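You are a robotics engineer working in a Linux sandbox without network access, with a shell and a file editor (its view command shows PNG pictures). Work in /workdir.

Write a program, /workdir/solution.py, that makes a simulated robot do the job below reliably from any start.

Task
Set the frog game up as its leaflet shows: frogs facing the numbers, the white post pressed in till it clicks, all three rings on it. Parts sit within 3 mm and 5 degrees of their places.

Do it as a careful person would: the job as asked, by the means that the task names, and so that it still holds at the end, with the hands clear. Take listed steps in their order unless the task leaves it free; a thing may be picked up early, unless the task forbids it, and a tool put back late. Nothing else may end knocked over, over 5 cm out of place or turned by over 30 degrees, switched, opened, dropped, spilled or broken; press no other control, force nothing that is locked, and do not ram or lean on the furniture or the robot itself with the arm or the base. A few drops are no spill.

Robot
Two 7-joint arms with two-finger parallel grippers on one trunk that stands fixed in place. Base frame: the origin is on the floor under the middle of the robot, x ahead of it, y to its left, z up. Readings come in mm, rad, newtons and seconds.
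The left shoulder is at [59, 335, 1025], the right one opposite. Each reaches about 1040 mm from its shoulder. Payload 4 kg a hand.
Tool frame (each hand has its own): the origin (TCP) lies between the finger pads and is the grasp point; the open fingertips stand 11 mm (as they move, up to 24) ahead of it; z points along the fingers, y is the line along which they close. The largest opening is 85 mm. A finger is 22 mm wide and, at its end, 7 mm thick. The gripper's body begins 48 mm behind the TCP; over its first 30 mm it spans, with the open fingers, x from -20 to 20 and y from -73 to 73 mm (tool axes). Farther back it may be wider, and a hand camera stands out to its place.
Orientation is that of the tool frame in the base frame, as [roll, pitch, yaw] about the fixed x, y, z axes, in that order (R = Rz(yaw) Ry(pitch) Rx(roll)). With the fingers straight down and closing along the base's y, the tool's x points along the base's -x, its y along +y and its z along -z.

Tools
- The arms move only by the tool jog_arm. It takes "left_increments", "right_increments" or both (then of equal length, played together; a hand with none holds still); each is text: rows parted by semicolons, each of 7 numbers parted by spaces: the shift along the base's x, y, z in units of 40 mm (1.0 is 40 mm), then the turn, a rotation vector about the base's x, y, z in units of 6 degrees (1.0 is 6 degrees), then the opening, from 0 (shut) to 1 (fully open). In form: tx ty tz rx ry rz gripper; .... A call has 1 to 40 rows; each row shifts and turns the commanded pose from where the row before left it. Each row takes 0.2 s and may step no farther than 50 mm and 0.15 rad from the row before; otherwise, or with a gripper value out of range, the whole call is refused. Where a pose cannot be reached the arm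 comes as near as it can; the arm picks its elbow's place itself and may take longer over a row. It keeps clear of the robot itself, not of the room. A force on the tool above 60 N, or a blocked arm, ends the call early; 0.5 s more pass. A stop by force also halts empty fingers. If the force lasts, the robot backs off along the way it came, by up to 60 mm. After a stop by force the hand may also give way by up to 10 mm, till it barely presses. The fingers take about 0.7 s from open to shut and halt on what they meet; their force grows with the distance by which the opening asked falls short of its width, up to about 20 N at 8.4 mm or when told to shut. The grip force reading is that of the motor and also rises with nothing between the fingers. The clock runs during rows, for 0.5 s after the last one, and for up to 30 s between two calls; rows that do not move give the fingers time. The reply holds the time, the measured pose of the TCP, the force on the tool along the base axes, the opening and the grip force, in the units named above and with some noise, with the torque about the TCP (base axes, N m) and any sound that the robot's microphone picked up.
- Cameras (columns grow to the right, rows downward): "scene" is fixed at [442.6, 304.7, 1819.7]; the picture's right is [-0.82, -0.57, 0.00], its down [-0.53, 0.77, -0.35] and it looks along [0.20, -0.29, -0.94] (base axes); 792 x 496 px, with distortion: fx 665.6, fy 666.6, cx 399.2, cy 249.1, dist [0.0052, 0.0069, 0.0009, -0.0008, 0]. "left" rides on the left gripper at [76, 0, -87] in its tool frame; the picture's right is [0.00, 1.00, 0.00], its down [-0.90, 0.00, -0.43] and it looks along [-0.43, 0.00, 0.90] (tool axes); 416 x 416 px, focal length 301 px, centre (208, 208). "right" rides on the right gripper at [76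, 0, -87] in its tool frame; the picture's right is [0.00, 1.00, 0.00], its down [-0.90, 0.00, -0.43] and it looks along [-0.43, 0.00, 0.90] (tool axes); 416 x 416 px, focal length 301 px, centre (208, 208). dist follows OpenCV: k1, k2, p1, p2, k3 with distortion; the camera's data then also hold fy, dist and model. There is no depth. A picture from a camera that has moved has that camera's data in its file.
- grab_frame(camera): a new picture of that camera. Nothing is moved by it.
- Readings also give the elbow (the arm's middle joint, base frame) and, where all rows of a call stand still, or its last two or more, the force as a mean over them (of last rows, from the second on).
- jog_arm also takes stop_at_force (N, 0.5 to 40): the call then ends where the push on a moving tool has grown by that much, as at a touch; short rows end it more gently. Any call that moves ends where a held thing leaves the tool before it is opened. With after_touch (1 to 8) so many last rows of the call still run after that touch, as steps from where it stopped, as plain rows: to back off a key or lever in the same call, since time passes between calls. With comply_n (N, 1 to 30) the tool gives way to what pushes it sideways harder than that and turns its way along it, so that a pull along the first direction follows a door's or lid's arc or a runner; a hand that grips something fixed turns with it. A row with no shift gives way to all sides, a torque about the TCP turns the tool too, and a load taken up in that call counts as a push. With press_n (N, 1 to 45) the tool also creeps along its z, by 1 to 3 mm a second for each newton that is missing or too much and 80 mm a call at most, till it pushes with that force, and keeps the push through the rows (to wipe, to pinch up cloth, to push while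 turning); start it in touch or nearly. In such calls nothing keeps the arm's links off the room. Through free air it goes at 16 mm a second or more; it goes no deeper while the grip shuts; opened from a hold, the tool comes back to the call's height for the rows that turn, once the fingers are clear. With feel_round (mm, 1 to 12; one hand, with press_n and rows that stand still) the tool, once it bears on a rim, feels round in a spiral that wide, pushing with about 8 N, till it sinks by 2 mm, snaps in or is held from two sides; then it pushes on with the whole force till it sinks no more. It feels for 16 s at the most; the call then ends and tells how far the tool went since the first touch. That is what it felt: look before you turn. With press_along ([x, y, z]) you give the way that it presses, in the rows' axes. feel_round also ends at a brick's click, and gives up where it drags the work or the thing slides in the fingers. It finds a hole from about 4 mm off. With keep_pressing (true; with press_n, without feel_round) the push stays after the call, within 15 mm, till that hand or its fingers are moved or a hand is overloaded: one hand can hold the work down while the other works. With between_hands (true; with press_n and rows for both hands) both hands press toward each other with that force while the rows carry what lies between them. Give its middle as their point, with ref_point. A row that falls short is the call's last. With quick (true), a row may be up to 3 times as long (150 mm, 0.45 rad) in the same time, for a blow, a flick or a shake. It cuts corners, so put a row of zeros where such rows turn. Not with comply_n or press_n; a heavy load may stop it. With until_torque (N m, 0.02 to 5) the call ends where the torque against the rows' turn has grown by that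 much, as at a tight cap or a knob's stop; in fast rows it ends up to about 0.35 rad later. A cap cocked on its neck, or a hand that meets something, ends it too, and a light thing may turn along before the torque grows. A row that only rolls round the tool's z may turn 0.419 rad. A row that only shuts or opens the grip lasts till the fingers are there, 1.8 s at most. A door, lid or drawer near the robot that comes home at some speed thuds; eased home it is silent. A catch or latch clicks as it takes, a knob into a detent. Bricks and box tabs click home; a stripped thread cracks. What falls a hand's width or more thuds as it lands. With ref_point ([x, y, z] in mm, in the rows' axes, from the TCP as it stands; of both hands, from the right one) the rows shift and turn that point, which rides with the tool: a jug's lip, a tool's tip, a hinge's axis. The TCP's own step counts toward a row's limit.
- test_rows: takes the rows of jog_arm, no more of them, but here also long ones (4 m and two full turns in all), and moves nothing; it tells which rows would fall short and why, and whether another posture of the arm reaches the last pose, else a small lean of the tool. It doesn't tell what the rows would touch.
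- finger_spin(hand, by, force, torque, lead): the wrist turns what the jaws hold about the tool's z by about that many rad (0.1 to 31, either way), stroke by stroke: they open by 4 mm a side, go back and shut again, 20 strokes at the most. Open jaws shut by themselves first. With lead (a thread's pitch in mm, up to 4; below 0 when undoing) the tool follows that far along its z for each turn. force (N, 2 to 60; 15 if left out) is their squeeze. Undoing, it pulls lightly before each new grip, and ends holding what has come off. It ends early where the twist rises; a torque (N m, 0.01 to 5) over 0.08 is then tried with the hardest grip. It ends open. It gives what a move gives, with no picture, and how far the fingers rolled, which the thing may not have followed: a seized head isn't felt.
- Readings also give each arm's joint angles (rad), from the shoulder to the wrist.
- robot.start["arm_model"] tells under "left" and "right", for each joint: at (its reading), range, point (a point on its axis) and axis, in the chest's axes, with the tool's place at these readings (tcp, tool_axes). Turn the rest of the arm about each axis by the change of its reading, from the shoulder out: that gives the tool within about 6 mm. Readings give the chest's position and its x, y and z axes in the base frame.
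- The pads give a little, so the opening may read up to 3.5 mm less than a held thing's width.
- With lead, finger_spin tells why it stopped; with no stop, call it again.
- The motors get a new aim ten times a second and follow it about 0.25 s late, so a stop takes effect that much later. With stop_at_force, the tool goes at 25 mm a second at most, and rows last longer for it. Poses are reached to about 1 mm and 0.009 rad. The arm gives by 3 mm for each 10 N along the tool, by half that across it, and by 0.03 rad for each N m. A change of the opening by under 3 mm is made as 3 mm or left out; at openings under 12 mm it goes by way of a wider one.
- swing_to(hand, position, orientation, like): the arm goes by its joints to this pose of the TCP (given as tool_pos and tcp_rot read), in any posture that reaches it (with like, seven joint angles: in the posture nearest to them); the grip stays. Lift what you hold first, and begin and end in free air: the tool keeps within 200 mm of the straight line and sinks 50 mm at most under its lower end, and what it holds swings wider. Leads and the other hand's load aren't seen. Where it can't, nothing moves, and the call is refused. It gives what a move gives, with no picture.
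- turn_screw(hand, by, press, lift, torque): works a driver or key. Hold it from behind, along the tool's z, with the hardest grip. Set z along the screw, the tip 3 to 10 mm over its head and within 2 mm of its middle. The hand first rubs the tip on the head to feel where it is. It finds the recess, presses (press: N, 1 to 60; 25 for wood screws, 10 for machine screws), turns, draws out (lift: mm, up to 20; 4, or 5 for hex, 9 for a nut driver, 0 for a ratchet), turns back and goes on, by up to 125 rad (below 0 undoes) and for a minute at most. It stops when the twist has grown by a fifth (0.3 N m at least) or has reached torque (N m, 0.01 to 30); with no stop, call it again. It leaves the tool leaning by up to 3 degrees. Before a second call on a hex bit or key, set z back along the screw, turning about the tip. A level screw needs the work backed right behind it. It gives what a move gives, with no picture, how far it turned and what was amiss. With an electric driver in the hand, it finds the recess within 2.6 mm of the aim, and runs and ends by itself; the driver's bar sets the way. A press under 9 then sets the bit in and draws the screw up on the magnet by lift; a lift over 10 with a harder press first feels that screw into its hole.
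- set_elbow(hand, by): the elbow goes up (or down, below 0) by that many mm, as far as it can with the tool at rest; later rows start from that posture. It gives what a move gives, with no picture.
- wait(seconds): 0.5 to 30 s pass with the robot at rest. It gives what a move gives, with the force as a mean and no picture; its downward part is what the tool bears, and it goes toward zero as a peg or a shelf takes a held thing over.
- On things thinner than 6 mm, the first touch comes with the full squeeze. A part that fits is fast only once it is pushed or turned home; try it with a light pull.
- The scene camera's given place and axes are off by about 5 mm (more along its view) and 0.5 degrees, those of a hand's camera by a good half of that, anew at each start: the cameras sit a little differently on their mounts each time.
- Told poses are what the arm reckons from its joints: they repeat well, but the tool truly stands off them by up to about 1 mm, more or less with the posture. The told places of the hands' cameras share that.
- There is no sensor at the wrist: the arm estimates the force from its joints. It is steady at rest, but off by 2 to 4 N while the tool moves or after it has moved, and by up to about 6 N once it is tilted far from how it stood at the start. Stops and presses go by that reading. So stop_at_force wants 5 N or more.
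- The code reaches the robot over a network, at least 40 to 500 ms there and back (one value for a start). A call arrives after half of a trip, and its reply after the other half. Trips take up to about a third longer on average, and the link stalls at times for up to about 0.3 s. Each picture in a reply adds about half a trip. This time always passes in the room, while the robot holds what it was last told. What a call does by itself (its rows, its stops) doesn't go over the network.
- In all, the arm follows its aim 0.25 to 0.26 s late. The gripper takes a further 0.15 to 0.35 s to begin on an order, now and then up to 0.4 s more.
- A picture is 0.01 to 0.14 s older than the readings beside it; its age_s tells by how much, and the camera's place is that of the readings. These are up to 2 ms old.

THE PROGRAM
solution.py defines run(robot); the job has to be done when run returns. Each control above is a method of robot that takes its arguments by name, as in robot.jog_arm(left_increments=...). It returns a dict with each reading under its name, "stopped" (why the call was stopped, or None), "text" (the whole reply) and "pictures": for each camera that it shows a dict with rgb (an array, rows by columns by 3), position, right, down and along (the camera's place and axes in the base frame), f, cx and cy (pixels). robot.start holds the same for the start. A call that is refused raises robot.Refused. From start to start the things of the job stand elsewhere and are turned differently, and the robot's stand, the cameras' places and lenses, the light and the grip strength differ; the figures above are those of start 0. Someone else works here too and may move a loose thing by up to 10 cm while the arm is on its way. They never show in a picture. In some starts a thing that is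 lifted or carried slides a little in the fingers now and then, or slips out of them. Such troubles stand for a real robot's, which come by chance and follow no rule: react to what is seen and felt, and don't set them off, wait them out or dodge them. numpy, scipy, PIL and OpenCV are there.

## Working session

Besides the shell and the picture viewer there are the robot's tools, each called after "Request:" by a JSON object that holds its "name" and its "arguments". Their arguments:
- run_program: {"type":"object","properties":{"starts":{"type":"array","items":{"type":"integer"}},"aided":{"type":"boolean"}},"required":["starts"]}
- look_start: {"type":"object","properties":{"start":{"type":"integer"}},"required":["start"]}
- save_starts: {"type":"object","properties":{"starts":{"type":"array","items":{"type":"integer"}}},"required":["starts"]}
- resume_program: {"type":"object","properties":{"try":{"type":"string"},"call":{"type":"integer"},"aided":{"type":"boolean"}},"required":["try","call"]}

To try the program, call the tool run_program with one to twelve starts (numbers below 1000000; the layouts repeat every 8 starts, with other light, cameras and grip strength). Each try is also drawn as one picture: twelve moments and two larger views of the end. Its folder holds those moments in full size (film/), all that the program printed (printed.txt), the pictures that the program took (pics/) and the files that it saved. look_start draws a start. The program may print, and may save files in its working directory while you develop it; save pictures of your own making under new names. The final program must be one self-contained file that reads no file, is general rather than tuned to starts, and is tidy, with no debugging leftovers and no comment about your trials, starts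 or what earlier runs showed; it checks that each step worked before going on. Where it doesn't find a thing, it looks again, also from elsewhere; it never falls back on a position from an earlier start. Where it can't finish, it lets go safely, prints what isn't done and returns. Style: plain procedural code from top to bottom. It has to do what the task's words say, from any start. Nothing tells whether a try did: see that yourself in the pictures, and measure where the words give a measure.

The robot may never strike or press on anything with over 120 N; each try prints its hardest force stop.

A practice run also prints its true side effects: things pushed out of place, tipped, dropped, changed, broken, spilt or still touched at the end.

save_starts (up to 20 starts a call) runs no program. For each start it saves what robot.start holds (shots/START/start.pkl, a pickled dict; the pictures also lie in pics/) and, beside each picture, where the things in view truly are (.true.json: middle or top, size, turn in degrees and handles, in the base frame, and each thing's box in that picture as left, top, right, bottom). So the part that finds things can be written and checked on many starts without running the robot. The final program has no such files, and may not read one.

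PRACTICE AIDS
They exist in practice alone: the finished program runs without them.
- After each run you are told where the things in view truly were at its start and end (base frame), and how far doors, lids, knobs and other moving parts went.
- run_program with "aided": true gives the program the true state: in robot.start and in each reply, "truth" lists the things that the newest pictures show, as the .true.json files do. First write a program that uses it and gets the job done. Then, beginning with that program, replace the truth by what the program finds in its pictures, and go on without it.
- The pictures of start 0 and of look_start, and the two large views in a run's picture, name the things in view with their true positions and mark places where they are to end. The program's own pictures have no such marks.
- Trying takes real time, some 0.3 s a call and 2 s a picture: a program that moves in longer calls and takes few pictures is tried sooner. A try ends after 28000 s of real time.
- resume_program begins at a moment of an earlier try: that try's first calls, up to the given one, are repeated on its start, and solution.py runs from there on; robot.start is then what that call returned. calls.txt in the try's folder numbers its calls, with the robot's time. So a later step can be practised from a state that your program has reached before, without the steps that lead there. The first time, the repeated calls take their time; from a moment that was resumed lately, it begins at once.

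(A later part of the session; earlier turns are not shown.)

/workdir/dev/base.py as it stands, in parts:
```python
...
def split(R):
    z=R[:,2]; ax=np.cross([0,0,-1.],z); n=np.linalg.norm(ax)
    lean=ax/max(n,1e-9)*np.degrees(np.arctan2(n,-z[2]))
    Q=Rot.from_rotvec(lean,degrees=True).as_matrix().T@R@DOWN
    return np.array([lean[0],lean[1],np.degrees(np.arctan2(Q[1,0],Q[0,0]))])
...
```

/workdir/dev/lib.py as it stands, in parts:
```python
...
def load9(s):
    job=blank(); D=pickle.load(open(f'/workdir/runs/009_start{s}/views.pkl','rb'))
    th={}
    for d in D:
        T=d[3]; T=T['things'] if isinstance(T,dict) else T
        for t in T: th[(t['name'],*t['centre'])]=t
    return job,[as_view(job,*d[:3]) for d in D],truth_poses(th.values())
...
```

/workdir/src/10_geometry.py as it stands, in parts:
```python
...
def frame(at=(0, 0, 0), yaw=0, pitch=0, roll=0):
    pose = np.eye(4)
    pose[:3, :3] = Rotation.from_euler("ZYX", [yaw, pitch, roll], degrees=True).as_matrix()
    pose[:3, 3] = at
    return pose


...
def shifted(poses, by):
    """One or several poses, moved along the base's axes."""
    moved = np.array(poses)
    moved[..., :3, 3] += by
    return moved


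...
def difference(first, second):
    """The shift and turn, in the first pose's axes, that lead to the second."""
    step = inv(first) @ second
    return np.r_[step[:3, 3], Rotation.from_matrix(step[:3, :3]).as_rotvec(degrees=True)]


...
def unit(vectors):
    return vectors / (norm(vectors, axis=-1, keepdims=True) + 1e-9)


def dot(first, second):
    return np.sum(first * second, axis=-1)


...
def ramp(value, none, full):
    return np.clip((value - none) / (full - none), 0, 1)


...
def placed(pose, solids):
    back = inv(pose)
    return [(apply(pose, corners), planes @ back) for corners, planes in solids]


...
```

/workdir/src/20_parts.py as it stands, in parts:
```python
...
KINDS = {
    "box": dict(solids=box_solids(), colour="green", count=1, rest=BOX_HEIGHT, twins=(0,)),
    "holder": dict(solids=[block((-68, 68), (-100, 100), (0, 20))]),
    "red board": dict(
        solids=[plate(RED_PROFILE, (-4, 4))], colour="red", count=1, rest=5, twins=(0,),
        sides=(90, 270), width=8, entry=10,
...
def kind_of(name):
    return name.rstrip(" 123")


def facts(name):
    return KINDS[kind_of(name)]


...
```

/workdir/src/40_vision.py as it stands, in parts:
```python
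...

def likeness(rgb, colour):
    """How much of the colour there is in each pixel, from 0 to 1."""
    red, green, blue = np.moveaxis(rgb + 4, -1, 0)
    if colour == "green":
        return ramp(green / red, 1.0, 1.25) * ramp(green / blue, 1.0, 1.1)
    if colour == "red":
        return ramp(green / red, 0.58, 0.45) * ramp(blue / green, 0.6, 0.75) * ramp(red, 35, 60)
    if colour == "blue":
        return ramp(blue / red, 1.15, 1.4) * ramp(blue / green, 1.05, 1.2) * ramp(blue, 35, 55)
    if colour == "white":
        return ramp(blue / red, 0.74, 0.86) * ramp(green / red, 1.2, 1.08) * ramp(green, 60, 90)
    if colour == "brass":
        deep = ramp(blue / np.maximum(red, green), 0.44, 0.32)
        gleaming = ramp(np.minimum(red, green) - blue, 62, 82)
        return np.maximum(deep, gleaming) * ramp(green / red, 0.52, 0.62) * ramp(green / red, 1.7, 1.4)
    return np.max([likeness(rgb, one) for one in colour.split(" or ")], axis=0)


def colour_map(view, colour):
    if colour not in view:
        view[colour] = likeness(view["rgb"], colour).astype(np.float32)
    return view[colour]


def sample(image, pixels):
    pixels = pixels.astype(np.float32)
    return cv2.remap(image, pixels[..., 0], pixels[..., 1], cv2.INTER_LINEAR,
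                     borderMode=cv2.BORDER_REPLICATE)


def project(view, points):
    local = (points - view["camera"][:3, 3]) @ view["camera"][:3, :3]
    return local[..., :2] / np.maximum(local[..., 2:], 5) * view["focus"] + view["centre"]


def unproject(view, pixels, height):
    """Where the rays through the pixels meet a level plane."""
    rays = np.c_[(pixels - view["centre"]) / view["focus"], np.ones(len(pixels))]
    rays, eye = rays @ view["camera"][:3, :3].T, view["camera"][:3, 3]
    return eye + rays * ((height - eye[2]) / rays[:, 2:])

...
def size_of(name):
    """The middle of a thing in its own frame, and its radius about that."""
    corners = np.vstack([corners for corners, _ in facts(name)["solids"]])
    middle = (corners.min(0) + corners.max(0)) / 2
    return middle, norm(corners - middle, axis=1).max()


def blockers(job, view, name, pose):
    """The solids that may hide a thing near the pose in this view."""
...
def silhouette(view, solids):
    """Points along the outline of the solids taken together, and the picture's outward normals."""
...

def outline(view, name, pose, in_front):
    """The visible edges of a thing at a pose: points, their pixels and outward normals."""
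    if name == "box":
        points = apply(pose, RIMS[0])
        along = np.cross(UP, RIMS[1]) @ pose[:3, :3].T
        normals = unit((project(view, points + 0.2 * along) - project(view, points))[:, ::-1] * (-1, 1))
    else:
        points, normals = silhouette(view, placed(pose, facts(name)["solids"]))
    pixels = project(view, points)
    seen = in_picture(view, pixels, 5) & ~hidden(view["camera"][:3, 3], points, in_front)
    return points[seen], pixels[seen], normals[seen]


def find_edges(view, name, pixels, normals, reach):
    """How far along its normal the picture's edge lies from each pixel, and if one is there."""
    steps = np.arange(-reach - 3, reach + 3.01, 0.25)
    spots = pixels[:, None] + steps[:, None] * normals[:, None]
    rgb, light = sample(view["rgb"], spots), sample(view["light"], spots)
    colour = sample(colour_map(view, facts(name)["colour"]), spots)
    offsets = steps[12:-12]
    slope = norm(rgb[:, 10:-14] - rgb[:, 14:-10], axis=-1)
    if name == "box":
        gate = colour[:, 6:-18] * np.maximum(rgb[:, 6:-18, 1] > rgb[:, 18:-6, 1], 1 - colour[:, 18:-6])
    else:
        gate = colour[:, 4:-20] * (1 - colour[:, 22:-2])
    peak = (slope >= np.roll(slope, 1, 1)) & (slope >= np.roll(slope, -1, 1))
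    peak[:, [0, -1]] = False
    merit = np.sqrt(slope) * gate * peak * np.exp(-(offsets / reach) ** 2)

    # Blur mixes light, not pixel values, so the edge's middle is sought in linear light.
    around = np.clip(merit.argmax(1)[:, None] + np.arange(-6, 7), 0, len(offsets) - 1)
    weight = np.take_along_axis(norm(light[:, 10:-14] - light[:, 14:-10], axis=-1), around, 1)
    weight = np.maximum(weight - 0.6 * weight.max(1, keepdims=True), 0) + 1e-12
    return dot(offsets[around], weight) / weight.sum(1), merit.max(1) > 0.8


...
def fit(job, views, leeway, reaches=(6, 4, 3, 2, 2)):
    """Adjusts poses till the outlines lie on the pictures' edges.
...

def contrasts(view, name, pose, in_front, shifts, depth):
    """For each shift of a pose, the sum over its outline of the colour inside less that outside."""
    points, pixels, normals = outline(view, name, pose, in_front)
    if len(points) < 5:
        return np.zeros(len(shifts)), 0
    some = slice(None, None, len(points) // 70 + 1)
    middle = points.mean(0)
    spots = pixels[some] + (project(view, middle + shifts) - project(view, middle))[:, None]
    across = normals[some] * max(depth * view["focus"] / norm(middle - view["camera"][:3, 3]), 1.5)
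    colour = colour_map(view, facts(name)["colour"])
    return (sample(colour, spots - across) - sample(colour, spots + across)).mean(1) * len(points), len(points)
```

View /workdir/v/a.png

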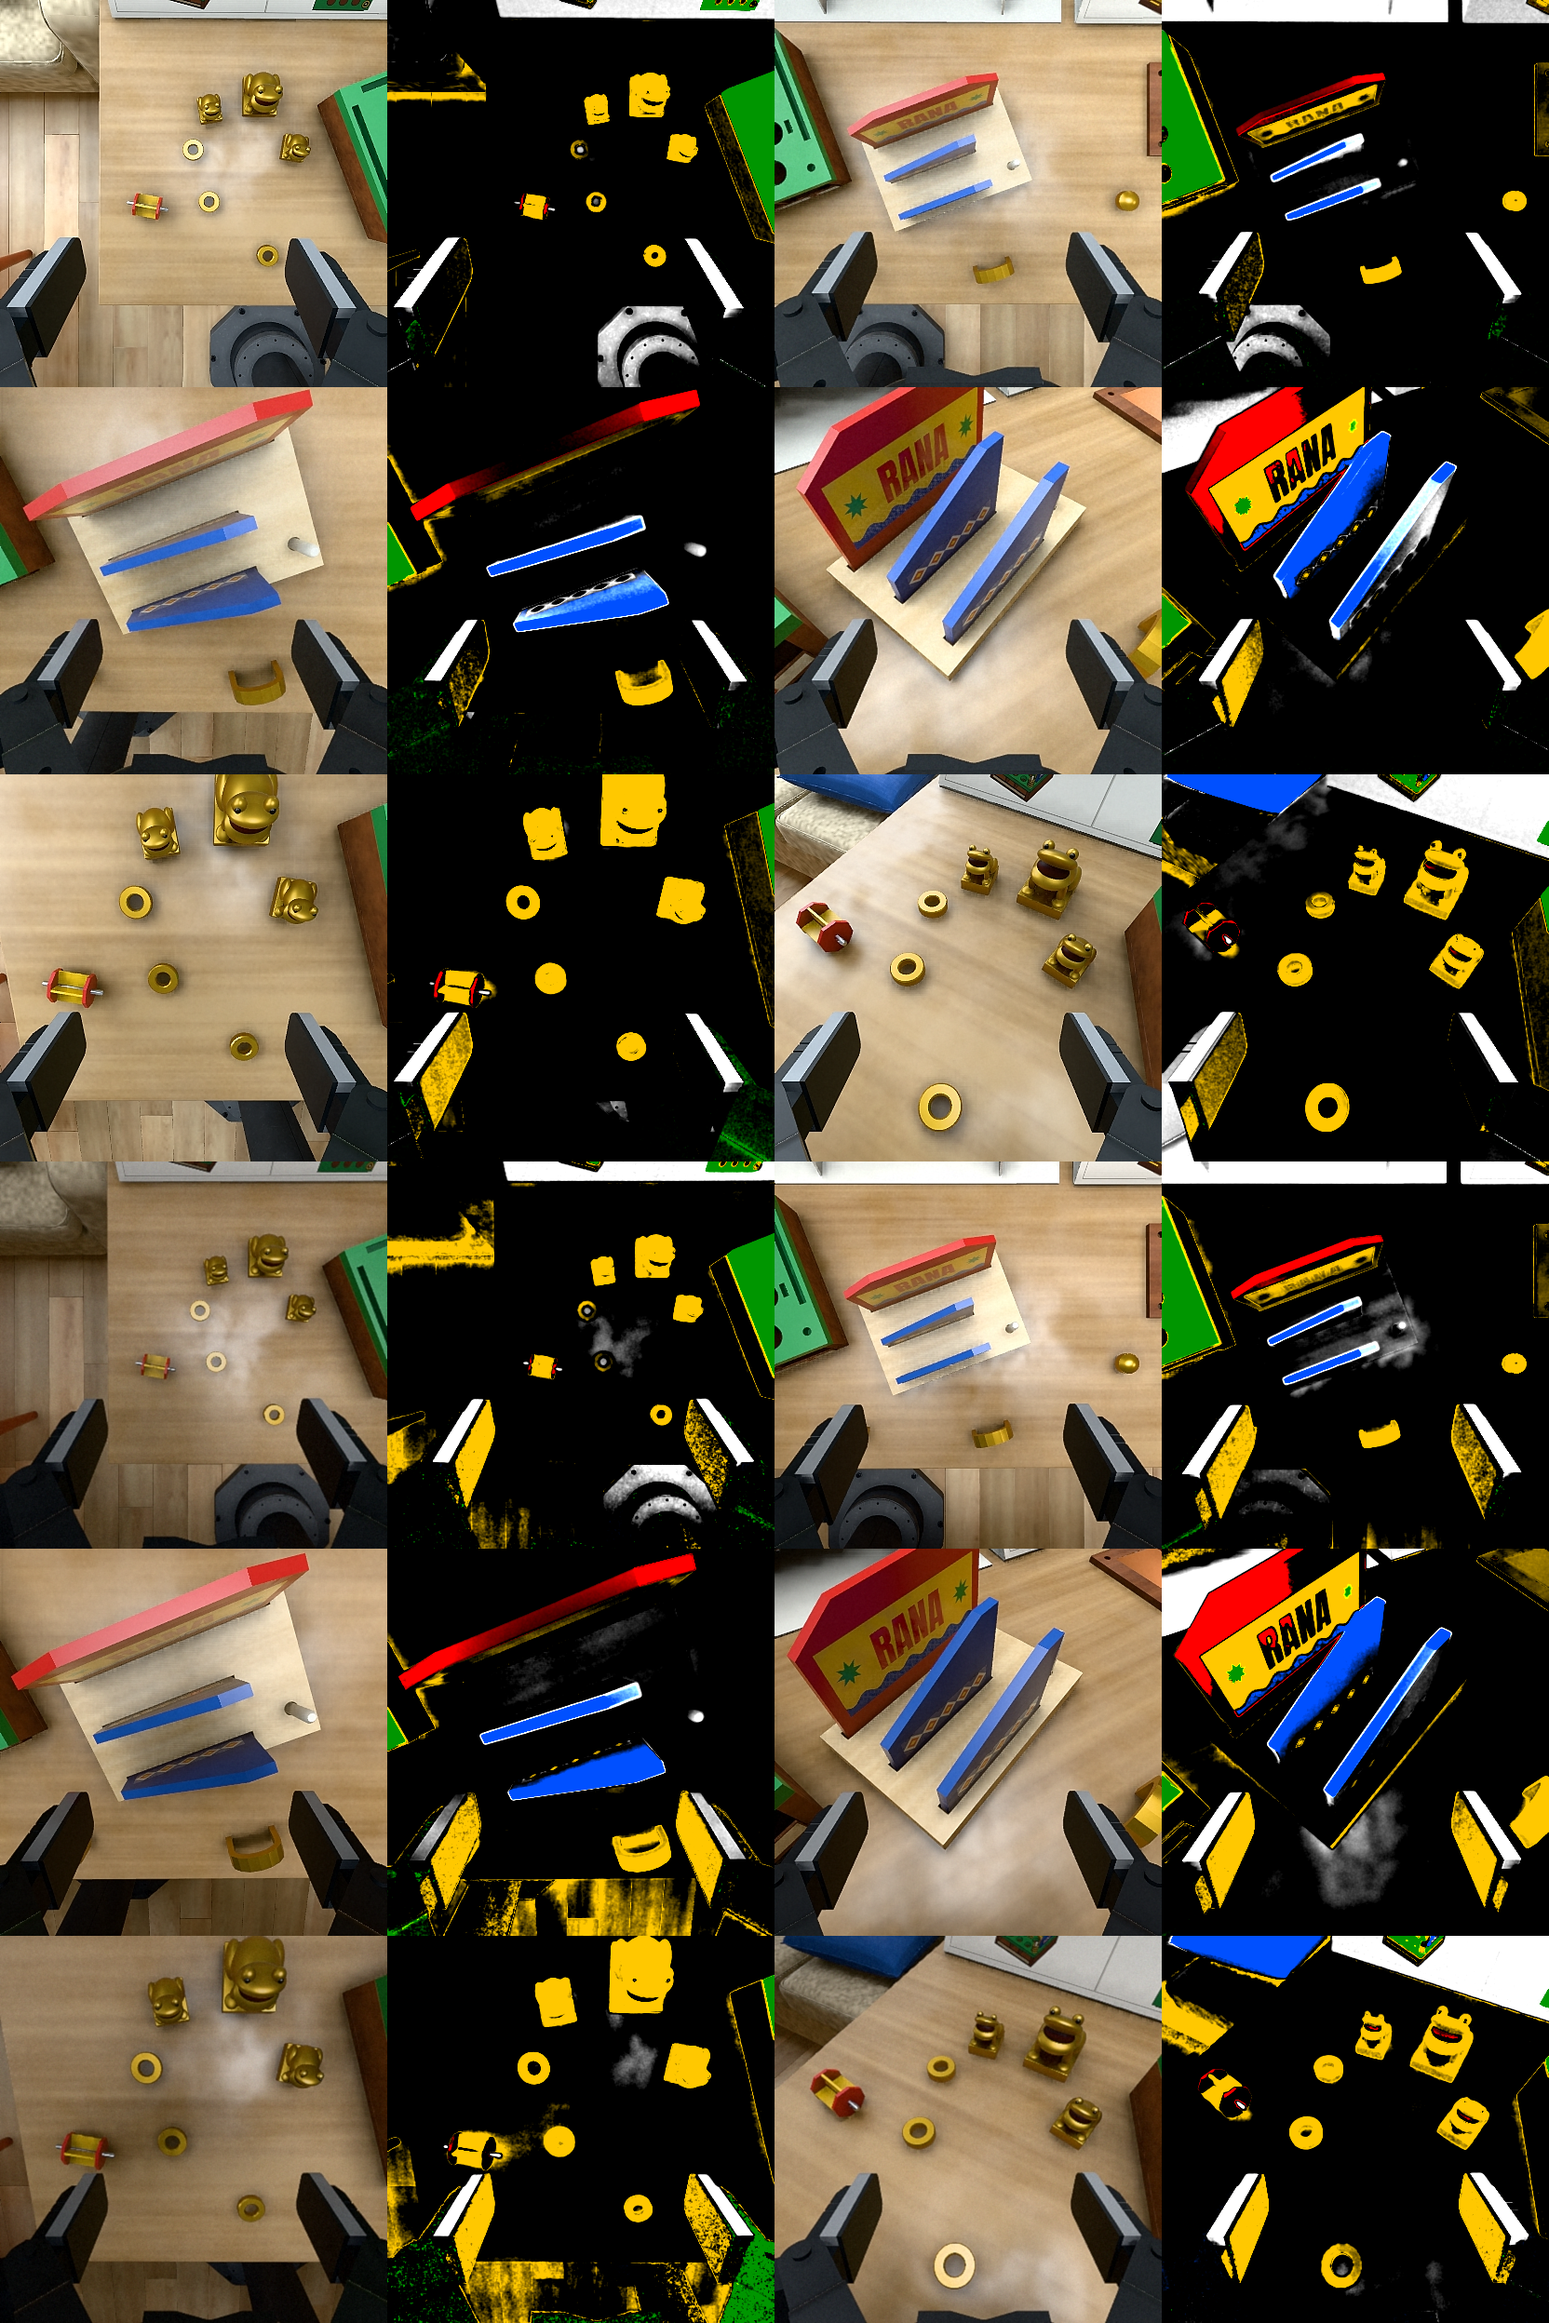

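```bash
cd /workdir; python3 - <<'E'
s=open('src/40_vision.py').read()
a=s.index('def likeness'); b=s.index('def sample')
s=s[:a]+'''def likeness(rgb, colour):
    """How much of the colour there is in each pixel, from 0 to 1."""
    red, green, blue = np.moveaxis(rgb + 6, -1, 0)
    if colour == "green":
        return ramp(green / red, 1.0, 1.25) * ramp(green / blue, 1.0, 1.1) * ramp(green, 35, 55)
    if colour == "red":
        return ramp((red - green - 1.5 * np.maximum(green - blue, 0)) / (red + 30), 0.1, 0.22)
    if colour == "blue":
        return ramp((blue - red) / (blue + 30), 0.04, 0.18)
    if colour == "white":
        return ramp(blue / red, 0.72, 0.88) * ramp(green / red, 1.2, 1.08) * ramp(green, 70, 110)
    if colour == "brass":
        deep = ramp(blue / np.maximum(red, green), 0.42, 0.3) * ramp(green / red, 0.52, 0.62)
        gleaming = ramp(green - blue - 1.2 * abs(red - green), 16, 32)
        return np.maximum(deep, gleaming) * ramp(green / red, 1.6, 1.3)
    return np.max([likeness(rgb, one) for one in colour.split(" or ")], axis=0)


def colour_map(view, colour):
    if colour not in view:
        view[colour] = likeness(view["rgb"], colour).astype(np.float32)
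    return view[colour]


def edge_map(view, blur):
    """For each pixel, the cosine and sine of twice an edge's direction, fading where it is weak."""
    if ("edges", blur) not in view:
        down, right = np.gradient(np.log(view["rgb"] + 30), axis=(0, 1))
        sums = np.dstack([dot(right, right), dot(down, down), dot(right, down)])
        xx, yy, xy = cv2.split(cv2.GaussianBlur(sums.astype(np.float32), (0, 0), blur))
        view["edges", blur] = np.dstack([xx - yy, 2 * xy]) / (xx + yy + 0.004 / blur)[..., None]
    return view["edges", blur]


def edge_strength(view, blur, pixels, normals):
    """Near 1 where the picture has an edge across the normal."""
    doubled = np.stack([normals[..., 0] ** 2 - normals[..., 1] ** 2, 2 * normals.prod(-1)], -1)
    return dot(sample(edge_map(view, blur), pixels), doubled)


'''+s[b:]
s=s.replace('''def outline(view''','''def creases(view, corners, planes):
    """Points along the edges between two faces that are both in sight, and their normals."""
    facing = planes[unit(view["camera"][:3, 3] - corners.mean(0)) @ planes[:, :3].T > 0.08]
    touching = (abs(facing[:, :3] @ corners.T + facing[:, 3:]) < 0.05).astype(int)
    points, normals = [np.zeros((0, 3))], [np.zeros((0, 2))]
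    for pair in np.argwhere(np.triu(touching.T @ touching, 1) > 1):
        edge = np.diff(project(view, corners[pair]), axis=0)[0]
        points.append(np.linspace(*corners[pair], int(norm(edge) / 2) + 2)[1:-1])
        normals.append(np.tile(unit(edge[::-1] * (1, -1)), (len(points[-1]), 1)))
    return np.vstack(points), np.vstack(normals)


def outline(view''')
s=s.replace('''        points, normals = silhouette(view, placed(pose, facts(name)["solids"]))
''','''        solids = placed(pose, facts(name)["solids"])
        points, normals = silhouette(view, solids)
        if "board" in name:
            points, normals = map(np.vstack, zip((points, normals), creases(view, *solids[0])))
''')
s=s.replace('''        gate = colour[:, 4:-20] * (1 - colour[:, 22:-2])
''','''        gate = 0.3 + colour[:, 4:-20] * (1 - colour[:, 22:-2])
    gate *= edge_strength(view, 1, spots[:, 12:-12], normals[:, None]) > 0.3
''')
a=s.index('def contrasts')
s=s[:a]+'''def agreement(view, name, pose, in_front, shifts, step):
    """For each shift of a pose, the sum over its outline of how well edges and colour fit."""
    points, pixels, normals = outline(view, name, pose, in_front)
    if len(points) < 5:
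        return np.zeros(len(shifts)), 0
    pixels, normals = (values[::len(points) // 80 + 1] for values in (pixels, normals))
    middle = points.mean(0)
    spots = pixels + (project(view, middle + shifts) - project(view, middle))[:, None]
    blur = int(np.clip(round(0.5 * step * view["focus"] / norm(middle - view["camera"][:3, 3])), 1, 3))
    colour, across = colour_map(view, facts(name)["colour"]), normals * (blur + 1)
    contrast = sample(colour, spots - across) - sample(colour, spots + across)
    fits = 0.7 * edge_strength(view, blur, spots, normals) + 0.3 * contrast
    return fits.mean(1) * len(points), len(points)


def scan(job, views, name, around, span, step, turns):
    """The best of the poses on a level grid about a pose, and its score from 0 to 1."""
    offsets = np.arange(-round(span / step), round(span / step) + 1) * step
    shifts = np.array(list(product(offsets, offsets, [0])))
    in_front = [blockers(job, view, name, around) for view in views]
    best = (-1, around)
    for turn in turns:
        pose = frame(around[:3, 3], turn) @ shifted(around, -around[:3, 3])
        sums, counts = zip(*(agreement(view, name, pose, solids, shifts, step)
                             for view, solids in zip(views, in_front)))
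        scores = sum(sums) / max(sum(counts), 30)
        if scores.max() > best[0]:
            best = (scores.max(), shifted(pose, shifts[scores.argmax()]))
    return best


def search(job, views, name, around):
    """Seeks a thing near a pose, turned any way. Returns its score and pose."""
    radius = size_of(name)[1]
    step = np.clip(radius / 12, 2, 4)
    turn = np.degrees(1.6 * step / radius)
    turns = np.arange(0, 360 / len(facts(name)["twins"]), turn) if "ring" not in name else [0]
    around = scan(job, views, name, around, min(10 + radius / 2, 50), step, turns)[1]
    return scan(job, views, name, around, 1.5 * step, step / 3, np.arange(-2, 3) * turn / 3)


def score(job, views, name):
    return scan(job, views, name, job["poses"][name], 0, 1, [0])[0]


'''
open('src/40_vision.py','w').write(s)
E
cat >> dev/lib.py <<'E'
def overlay(job,v,names,sc=1):
    im=cv2.resize(v['raw'],None,fx=sc,fy=sc,interpolation=cv2.INTER_CUBIC)
    for n in names:
        pts,px,nr=outline(v,n,job['poses'][n],blockers(job,v,n,job['poses'][n]))
        if len(px)<1: continue
        off,ok=find_edges(v,n,px,nr,2)
        for a,o in zip((px+.5)*sc-.5,ok): im[int(round(a[1])),int(round(a[0]))]=(0,255,255) if o else (255,0,255)
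    return im
E
cat > dev/t.py <<'E'
exec(open('dev/lib.py').read())
np.set_printoptions(precision=1,suppress=True,linewidth=200)
for s in (1,9,3):
    job,V,P=load9(s); t0=time.time()
    job['poses']=dict(P)
    for n in P:
        if n=='holder': continue
        W=V[:4]
        job['poses']={k:v for k,v in P.items() if k in('box','holder','red board','blue board 1','blue board 2') and k!=n}
        t=time.time(); sc,T=search(job,W,n,shifted(P[n],(6,-7,0))@frame(yaw=77)); t=time.time()-t
        alt=''
        if facts(n)['colour'] in('brass','red or brass'):
            for k in('big frog','small frog','spinner','bridge','ring'):
                if k!=kind_of(n): alt+=' %s %.2f'%(k[:6],search(job,W,k,frame((*P[n][:2,3],740+KINDS[k]['rest'])))[0])
        print(s,n.ljust(13),'%.2f'%sc,difference(P[n],T)[[0,1,5]],'%.1fs'%t,alt)
E
python3 dev/t.py
```

```text
1 box           0.52 [ 1.6 -5.2 -0.2] 5.2s 
1 red board     0.71 [  0.3  -4.8 179.7] 2.0s 
1 blue board 1  0.67 [ 1.6 -5.2  1.1] 1.1s 
1 bridge 1      0.74 [  3.6  -2.6 178.9] 0.3s  big fr 0.18 small  0.46 spinne 0.35 ring 0.32
1 blue board 2  0.84 [ 1.6 -5.2 -0.5] 1.1s 
1 bridge 2      0.81 [  1.8  -4.8 178.9] 0.3s  big fr 0.29 small  0.30 spinne 0.30 ring 0.31
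1 big frog      0.67 [2.  3.7 1.3] 0.9s  small  0.32 spinne 0.30 bridge 0.29 ring 0.21
1 small frog 1  0.65 [4.1 4.1 2.2] 0.8s  big fr 0.20 spinne 0.43 bridge 0.29 ring 0.29
1 small frog 2  0.53 [1.9 3.3 2.2] 0.7s  big fr 0.24 spinne 0.30 bridge 0.19 ring 0.21
1 spinner       0.60 [  0.3   5.6 178.9] 0.1s  big fr 0.22 small  0.52 bridge 0.37 ring 0.21
1 ring 1        0.67 [ 3.4  4.1 77. ] 0.0s  big fr 0.17 small  0.33 spinne 0.26 bridge 0.23
1 ring 2        0.73 [-2.4  5.3 85.3] 0.0s  big fr 0.19 small  0.36 spinne 0.25 bridge 0.17
1 ring 3        0.66 [ 1.4  2.7 72.8] 0.0s  big fr 0.19 small  0.39 spinne 0.32 bridge 0.18
1 post          0.19 [ 0.8 -3.5 82.1] 0.0s 
9 box           0.60 [-0.3  1.2  0.6] 3.7s 
9 red board     0.72 [  0.2   2.4 179.7] 1.3s 
9 blue board 1  0.70 [1.  0.7 1.1] 0.7s 
9 bridge 1      0.74 [  -0.7   -0.3 -178.6] 0.2s  big fr 0.23 small  0.41 spinne 0.33 ring 0.36
9 blue board 2  0.83 [ 0.2  2.4 -0.5] 0.8s 
9 bridge 2      0.73 [  -0.5    0.9 -178.6] 0.2s  big fr 0.31 small  0.32 spinne 0.34 ring 0.35
9 big frog      0.70 [-0.7 -5.7 -1.3] 0.6s  small  0.31 spinne 0.34 bridge 0.29 ring 0.21
9 small frog 1  0.75 [-2.3 -5.8 -0.3] 0.6s  big fr 0.25 spinne 0.36 bridge 0.33 ring 0.30
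9 small frog 2  0.56 [-0.6 -4.4 -2.9] 0.7s  big fr 0.23 spinne 0.32 bridge 0.27 ring 0.22
9 spinner       0.55 [   0.7   -5.4 -178.6] 0.1s  big fr 0.19 small  0.47 bridge 0.27 ring 0.22
9 ring 1        0.62 [-2.6 -5.8 81.2] 0.1s  big fr 0.18 small  0.28 spinne 0.24 bridge 0.18
9 ring 2        0.66 [ 3.9 -5.  72.8] 0.1s  big fr 0.12 small  0.25 spinne 0.19 bridge 0.15
9 ring 3        0.54 [-0.7 -5.7 68.7] 0.0s  big fr 0.28 small  0.35 spinne 0.34 bridge 0.15
9 post          0.18 [-0.5  2.1 89.7] 0.0s 
3 box           0.75 [-0.9  2.3 -0.2] 4.3s 
3 red board     0.72 [ -0.3   2.4 179.7] 1.4s 
3 blue board 1  0.59 [   1.    -5.9 -176.4] 0.9s 
3 bridge 1      0.67 [  -2.2    5.1 -178.6] 0.2s  big fr 0.27 small  0.38 spinne 0.25 ring 0.22
3 blue board 2  0.86 [-0.3  2.4 -0.5] 0.9s 
3 bridge 2      0.76 [  -0.2    3.6 -178.6] 0.2s  big fr 0.31 small  0.34 spinne 0.32 ring 0.34
3 big frog      0.74 [1.7 3.3 1.3] 0.7s  small  0.37 spinne 0.29 bridge 0.33 ring 0.25
3 small frog 1  0.74 [0.2 2.1 4.8] 0.5s  big fr 0.28 spinne 0.54 bridge 0.34 ring 0.42
3 small frog 2  0.61 [-1.1  1.8  2.2] 0.8s  big fr 0.24 spinne 0.34 bridge 0.27 ring 0.23
3 spinner       0.52 [ -1.5   1.9 178.9] 0.1s  big fr 0.22 small  0.45 bridge 0.28 ring 0.25
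3 ring 1        0.76 [-0.9  1.6 77. ] 0.0s  big fr 0.20 small  0.54 spinne 0.34 bridge 0.24
3 ring 2        0.73 [-0.3  3.1 68.7] 0.0s  big fr 0.24 small  0.46 spinne 0.41 bridge 0.19
3 ring 3        0.76 [-0.   2.1 68.7] 0.0s  big fr 0.21 small  0.36 spinne 0.25 bridge 0.21
3 post          0.18 [ 1.1  4.1 87.2] 0.0s 
```

```bash
cd /workdir && ls -la . src dev && cat src/00_head.py src/10_geometry.py src/20_parts.py
```

```text
.:
total 76
drwxr-xr-x  9 agent agent  4096 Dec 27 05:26 .
drwxr-xr-x 22 root  root   4096 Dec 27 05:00 ..
drwxr-xr-x  2 agent agent  4096 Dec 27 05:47 dev
drwxr-xr-x  2 agent agent  4096 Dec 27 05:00 pics
drwxr-xr-x 21 agent agent  4096 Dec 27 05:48 runs
drwxr-xr-x 18 agent agent  4096 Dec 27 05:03 shots
-rw-r--r--  1 agent agent 37537 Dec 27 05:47 solution.py
drwxr-xr-x  2 agent agent  4096 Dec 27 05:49 src
drwxr-xr-x  3 agent agent  4096 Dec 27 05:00 start0
drwxr-xr-x  2 agent agent  4096 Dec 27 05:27 v

dev:
total 128
drwxr-xr-x 2 agent agent 4096 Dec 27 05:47 .
drwxr-xr-x 9 agent agent 4096 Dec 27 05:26 ..
-rw-r--r-- 1 agent agent 4958 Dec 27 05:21 base.py
-rw-r--r-- 1 agent agent 1899 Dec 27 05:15 boxfit.pkl
-rw-r--r-- 1 agent agent 4297 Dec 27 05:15 boxfit.py
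-rw-r--r-- 1 agent agent 1899 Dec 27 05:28 boxfit2.pkl
-rw-r--r-- 1 agent agent  526 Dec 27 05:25 col.py
-rw-r--r-- 1 agent agent 1794 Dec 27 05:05 e1.py
-rw-r--r-- 1 agent agent 1203 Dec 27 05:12 e2.py
-rw-r--r-- 1 agent agent 1481 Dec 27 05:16 e3.py
-rw-r--r-- 1 agent agent 2760 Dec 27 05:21 e4.py
-rw-r--r-- 1 agent agent 1452 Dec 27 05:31 e5.py
-rw-r--r-- 1 agent agent  969 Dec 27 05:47 e6.py
-rw-r--r-- 1 agent agent 1461 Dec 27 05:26 f1.py
-rw-r--r-- 1 agent agent 3794 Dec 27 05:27 f2.py
-rw-r--r-- 1 agent agent  512 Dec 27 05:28 frog.npy
-rw-r--r-- 1 agent agent  179 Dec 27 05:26 head.py
-rw-r--r-- 1 agent agent 1051 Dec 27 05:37 lay.py
-rw-r--r-- 1 agent agent 3165 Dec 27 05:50 lib.py
-rw-r--r-- 1 agent agent 1534 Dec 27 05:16 ov.py
-rw-r--r-- 1 agent agent 1025 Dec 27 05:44 p1.py
-rw-r--r-- 1 agent agent  780 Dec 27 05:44 p2.py
-rw-r--r-- 1 agent agent 1189 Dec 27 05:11 rect.py
-rw-r--r-- 1 agent agent 4495 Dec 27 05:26 shapefit.py
-rw-r--r-- 1 agent agent  844 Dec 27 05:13 sheet.py
-rw-r--r-- 1 agent agent  805 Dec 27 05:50 t.py
-rw-r--r-- 1 agent agent 4619 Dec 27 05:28 t2.py
-rw-r--r-- 1 agent agent 1455 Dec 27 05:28 t3.py

src:
total 56
drwxr-xr-x 2 agent agent  4096 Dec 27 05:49 .
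drwxr-xr-x 9 agent agent  4096 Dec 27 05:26 ..
-rw-r--r-- 1 agent agent   578 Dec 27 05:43 00_head.py
-rw-r--r-- 1 agent agent  3467 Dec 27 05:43 10_geometry.py
-rw-r--r-- 1 agent agent  6571 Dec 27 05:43 20_parts.py
-rw-r--r-- 1 agent agent 10603 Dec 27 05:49 30_arms.py
-rw-r--r-- 1 agent agent 15861 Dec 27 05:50 40_vision.py
-rw-r--r-- 1 agent agent  2789 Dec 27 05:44 50_plan.py
"""Sets up the frog game in the order of its leaflet.

Lengths are in mm, angles in degrees, and poses are 4 x 4 matrices in the robot's base frame.
All that is known about the scene is kept in the dict `job`. A step that has not worked raises
RuntimeError, upon which the hands are cleared and the step is begun anew.
"""

from functools import lru_cache
from itertools import product

import cv2
import numpy as np
from numpy.linalg import inv, norm
from scipy.ndimage import maximum_filter1d
from scipy.spatial import ConvexHull
from scipy.spatial.transform import Rotation

# ---------------------------------------------------------------- poses and solids

UP = np.array([0.0, 0.0, 1.0])


def frame(at=(0, 0, 0), yaw=0, pitch=0, roll=0):
    pose = np.eye(4)
    pose[:3, :3] = Rotation.from_euler("ZYX", [yaw, pitch, roll], degrees=True).as_matrix()
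    pose[:3, 3] = at
    return pose


def apply(pose, points):
    return np.asarray(points) @ pose[:3, :3].T + pose[:3, 3]


def shifted(poses, by):
    """One or several poses, moved along the base's axes."""
    moved = np.array(poses)
    moved[..., :3, 3] += by
    return moved


def raised(poses, height):
    return shifted(poses, UP * height)


def nudged(pose, change):
    """The pose after a shift and a turn (a rotation vector) in its own axes."""
    step = shifted(np.eye(4), change[:3])
    step[:3, :3] = Rotation.from_rotvec(change[3:], degrees=True).as_matrix()
    return pose @ step


def difference(first, second):
    """The shift and turn, in the first pose's axes, that lead to the second."""
    step = inv(first) @ second
    return np.r_[step[:3, 3], Rotation.from_matrix(step[:3, :3]).as_rotvec(degrees=True)]


def close(first, second, distance, angle):
    change = difference(first, second)
    return norm(change[:3]) <= distance and norm(change[3:]) <= angle


def unit(vectors):
    return vectors / (norm(vectors, axis=-1, keepdims=True) + 1e-9)


def dot(first, second):
    return np.sum(first * second, axis=-1)


def angle_between(first, second):
    return np.degrees(np.arccos(np.clip(dot(unit(first), unit(second)), -1, 1)))


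def ramp(value, none, full):
    return np.clip((value - none) / (full - none), 0, 1)


def circle(count, start=0.0):
    angles = np.radians(start + np.arange(count) * 360 / count)
    return np.c_[np.cos(angles), np.sin(angles)]


def solid(points):
    """A convex body: its corners and its face planes."""
    points = np.array(points, float)
    hull = ConvexHull(points)
    return points[hull.vertices], np.unique(hull.equations.round(5), axis=0)


def placed(pose, solids):
    back = inv(pose)
    return [(apply(pose, corners), planes @ back) for corners, planes in solids]


def block(xs, ys, zs):
    return solid(list(product(xs, ys, zs)))


def plate(profile, xs):
    """A (y, z) profile drawn out along x."""
    return solid([(x, y, z) for x in xs for y, z in profile])


def turned(profile, directions):
    """A (radius, z) profile turned about z."""
    return solid([(r * c, r * s, z) for r, z in profile for c, s in directions])


def egg(centre, radii, pitch=0):
    """An ellipsoid with fine corners for its outline and few planes for speed."""
    fine, rough = (turned(circle(count, 90), circle(count))[0] for count in (24, 8))
    pose = frame(centre, pitch=pitch)
    return apply(pose, fine * radii), solid(apply(pose, rough * radii * 1.08))[1]


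def skin(solids, step):
    """Points about a step apart all over the solids."""
    points = []
    for corners, _ in solids:
        triangles = corners[ConvexHull(corners).simplices]
        count = int(norm(triangles - np.roll(triangles, 1, axis=1), axis=-1).max() / step) + 1
        shares = [(i, j, count - i - j) for i in range(count + 1) for j in range(count + 1 - i)]
        spread = (np.array(shares) / count @ triangles).reshape(-1, 3)
        _, firsts = np.unique(np.round(spread / step), axis=0, return_index=True)
        points += [spread[firsts]] + ([corners] if len(corners) < 30 else [])
    return np.vstack(points)


# ---------------------------------------------------------------- the game's parts
# The box's frame lies in the middle of its top, x away from the numbers. A part's frame lies
# in the middle of its underside; the spinner's lies in the middle of its axle.

BOX_HEIGHT = 64
POST_HOLE = (-78, -92)
HOLES = [(-68, 0), (-68, 48), (-68, -48), (-22, 0), (-22, 61), (-22, -61)]
PEGS = [(46, 0), (50, 61), (50, -61)]
SLOTS = [((90, 0), (4.25, 85.35))]
SLOTS += [((15, y), (60.3, 4.25)) for y in (100, -100)]
SLOTS += [((-22, y), (8.3, 3.3)) for y in (84.5, 37.5, -37.5, -84.5)]


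def box_solids():
    solids = [block((-100, 100), (-110, 110), (-BOX_HEIGHT, 0))]
    solids += [block((x - 4, x + 4), (y - 4, y + 4), (0, 8)) for x, y in PEGS]
    return solids + [block((-30, -14), (y - 3, y + 3), (0, 28)) for y in (23, -23)]


def box_rims():
    """Points on the edges of the box's green top, and the directions off the green."""
    points, outward = [], []
    for centre, radius, count in [(hole, 15.3, 24) for hole in HOLES] + [(POST_HOLE, 5.1, 12)]:
        points += list(centre + radius * circle(count))
        outward += list(-circle(count))
    for centre, half, way in [(*slot, -1) for slot in SLOTS] + [((0, 0), (100, 110), 1)]:
        for normal in circle(4).round():
            along = normal[::-1] * half
            for share in np.linspace(-1, 1, int(norm(along) / 3) + 4)[1:-1]:
                points.append(centre + normal * half + share * along)
                outward.append(way * normal)
    return np.pad(points, ((0, 0), (0, 1))), np.pad(outward, ((0, 0), (0, 1)))


def frog_solids(size):
    """A frog that faces -x, on its base."""
    eggs = [((4.2, 0, 18.4), (24.4, 18.4, 14.3), 29), ((-15.4, 0, 25), (14.3, 18.1, 5.9), -7),
            ((-10.5, 0, 40), (15.8, 18.2, 6.6), 37.5)]
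    for side in (1, -1):
        eggs += [((10.5, 17.9 * side, 10.2), (14, 5.4, 7.8), 0),
                 ((-9.7, 10.4 * side, 47.7), (5.1, 5.1, 5.1), 0),
                 ((-14, 14.2 * side, 12.4), (4.2, 4.2, 12), 4),
                 ((-18.6, 14.3 * side, 1.4), (7.6, 5.8, 3), 0)]
    base = block((-26.3 * size, 26.3 * size), (-23 * size, 23 * size), (0, 11))
    return [base] + [egg(size * np.array(centre) + 11 * UP, size * np.array(radii), pitch)
                     for centre, radii, pitch in eggs]


def spinner_solids():
    wheel = turned([(16, -17), (16, 17)], circle(8, 22.5))
    axle = turned([(2.3, -28), (2.3, 28)], circle(8))
    return placed(frame(roll=90), [wheel, axle])


def bridge_solids():
    outer = [(26.5, 0), (26.5, 23.5), (24.7, 31.2), (18.6, 37.1), (10.2, 40.6), (0, 42.2)]
    inner = [(20.5, 0), (20.5, 23), (19.5, 28.7), (14.6, 32.7), (7.9, 35.1), (0, 36)]
    return [plate(np.array(outer[i:i + 2] + inner[i:i + 2]) * (side, 1), (-8, 8))
            for i in range(5) for side in (1, -1)]


def ring_solids():
    profile = [(8, 0), (13.3, 0), (14.3, 1), (14.3, 8), (13.3, 9), (8, 9), (7, 8), (7, 1)]
    around = np.tile(circle(32), (2, 1))
    return [turned(profile, around[i:i + 5]) for i in range(0, 32, 4)]


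RED_PROFILE = [(85, 0), (85, 98), (50, 118), (-50, 118), (-85, 98), (-85, 0)]
BLUE_PROFILE = [(60, 0), (60, 46), (-40, 92), (-60, 92), (-60, 0)]
POST_PROFILE = [(4.2, 0), (5, 1), (5, 55), (3.5, 57)]
ALL_ROUND = tuple(range(0, 360, 15))

# twins:   turns about z that leave the part looking the same
# sides:   turns about z at which the fingers can close on it, and its width there
# holds:   spots where the pads may lie, and how high these are over what the part stands on
# entry:   how far it goes down from first meeting the box to its seat
KINDS = {
    "box": dict(solids=box_solids(), colour="green", count=1, rest=BOX_HEIGHT, twins=(0,)),
    "holder": dict(solids=[block((-68, 68), (-100, 100), (0, 20))]),
    "red board": dict(
        solids=[plate(RED_PROFILE, (-4, 4))], colour="red", count=1, rest=5, twins=(0,),
        sides=(90, 270), width=8, entry=10,
        holds=[((0, y, min(104, 130 - 0.6 * abs(y))), 60) for y in range(-60, 61, 15)]),
    "blue board": dict(
        solids=[plate(BLUE_PROFILE, (-4, 4))], colour="blue", count=2, rest=5, twins=(0,),
        sides=(90, 270), width=8, entry=10,
        holds=[((0, y, 58 - 0.46 * y), 30) for y in range(-30, 31, 15)]),
    "big frog": dict(
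        solids=frog_solids(1), colour="brass", count=1, rest=0, twins=(0,),
        sides=(180, 0), width=46, entry=8, holds=[((-6, 0, 8), 8)]),
    "small frog": dict(
        solids=frog_solids(0.65), colour="brass", count=2, rest=0, twins=(0,),
        sides=(180, 0), width=30, entry=8, holds=[((-4, 0, 7.5), 7.5)]),
    "spinner": dict(
        solids=spinner_solids(), colour="red or brass", count=1, rest=14.8, twins=(0, 180),
        sides=(0, 180), width=56, entry=10, holds=[((0, 0, 0), 14)]),
    "bridge": dict(
        solids=bridge_solids(), colour="brass", count=2, rest=0, twins=(0, 180),
        sides=(90, 270), width=16, entry=10, holds=[((0, 0, 38), 24)]),
    "ring": dict(
        solids=ring_solids(), colour="brass", count=3, rest=0, twins=ALL_ROUND,
        sides=ALL_ROUND, width=28.6, entry=45, holds=[((0, 0, 4.5), 4.5)]),
    "post": dict(
        solids=[turned(POST_PROFILE, circle(24))], colour="white", count=1, rest=7,
        twins=ALL_ROUND, sides=ALL_ROUND, width=10, entry=12, holds=[((0, 0, 44), 26)]),
}
RIMS = box_rims()

# The leaflet's steps: each kind of part with its seat in the box's frame.
STEPS = [
    ("small frog", frame((*PEGS[2], 0))),
    ("small frog", frame((*PEGS[1], 0))),
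    ("big frog", frame((*PEGS[0], 0))),
    ("spinner", frame((-22, 0, 20.5))),
    ("bridge", frame((-22, 61, -10))),
    ("bridge", frame((-22, -61, -10))),
    ("red board", frame((90, 0, -10))),
    ("blue board", frame((15, 100, -10), 90)),
    ("blue board", frame((15, -100, -10), 90)),
    ("post", frame((*POST_HOLE, -12))),
    ("ring", frame((*POST_HOLE, 0))),
    ("ring", frame((*POST_HOLE, 9))),
    ("ring", frame((*POST_HOLE, 18))),
]


def kind_of(name):
    return name.rstrip(" 123")


def facts(name):
    return KINDS[kind_of(name)]


def names_of(kind):
    count = KINDS[kind]["count"]
    return [kind] if count == 1 else [f"{kind} {i + 1}" for i in range(count)]


def solids_of(job, names):
    return [body for name in names for body in placed(job["poses"][name], facts(name)["solids"])]


def put_at(job, name, pose):
    """Notes where a thing is. Seated parts go with the box."""
    job["poses"][name] = pose
    if name == "box":
        for part, seat in job["seated"].items():
            job["poses"][part] = pose @ seat
```

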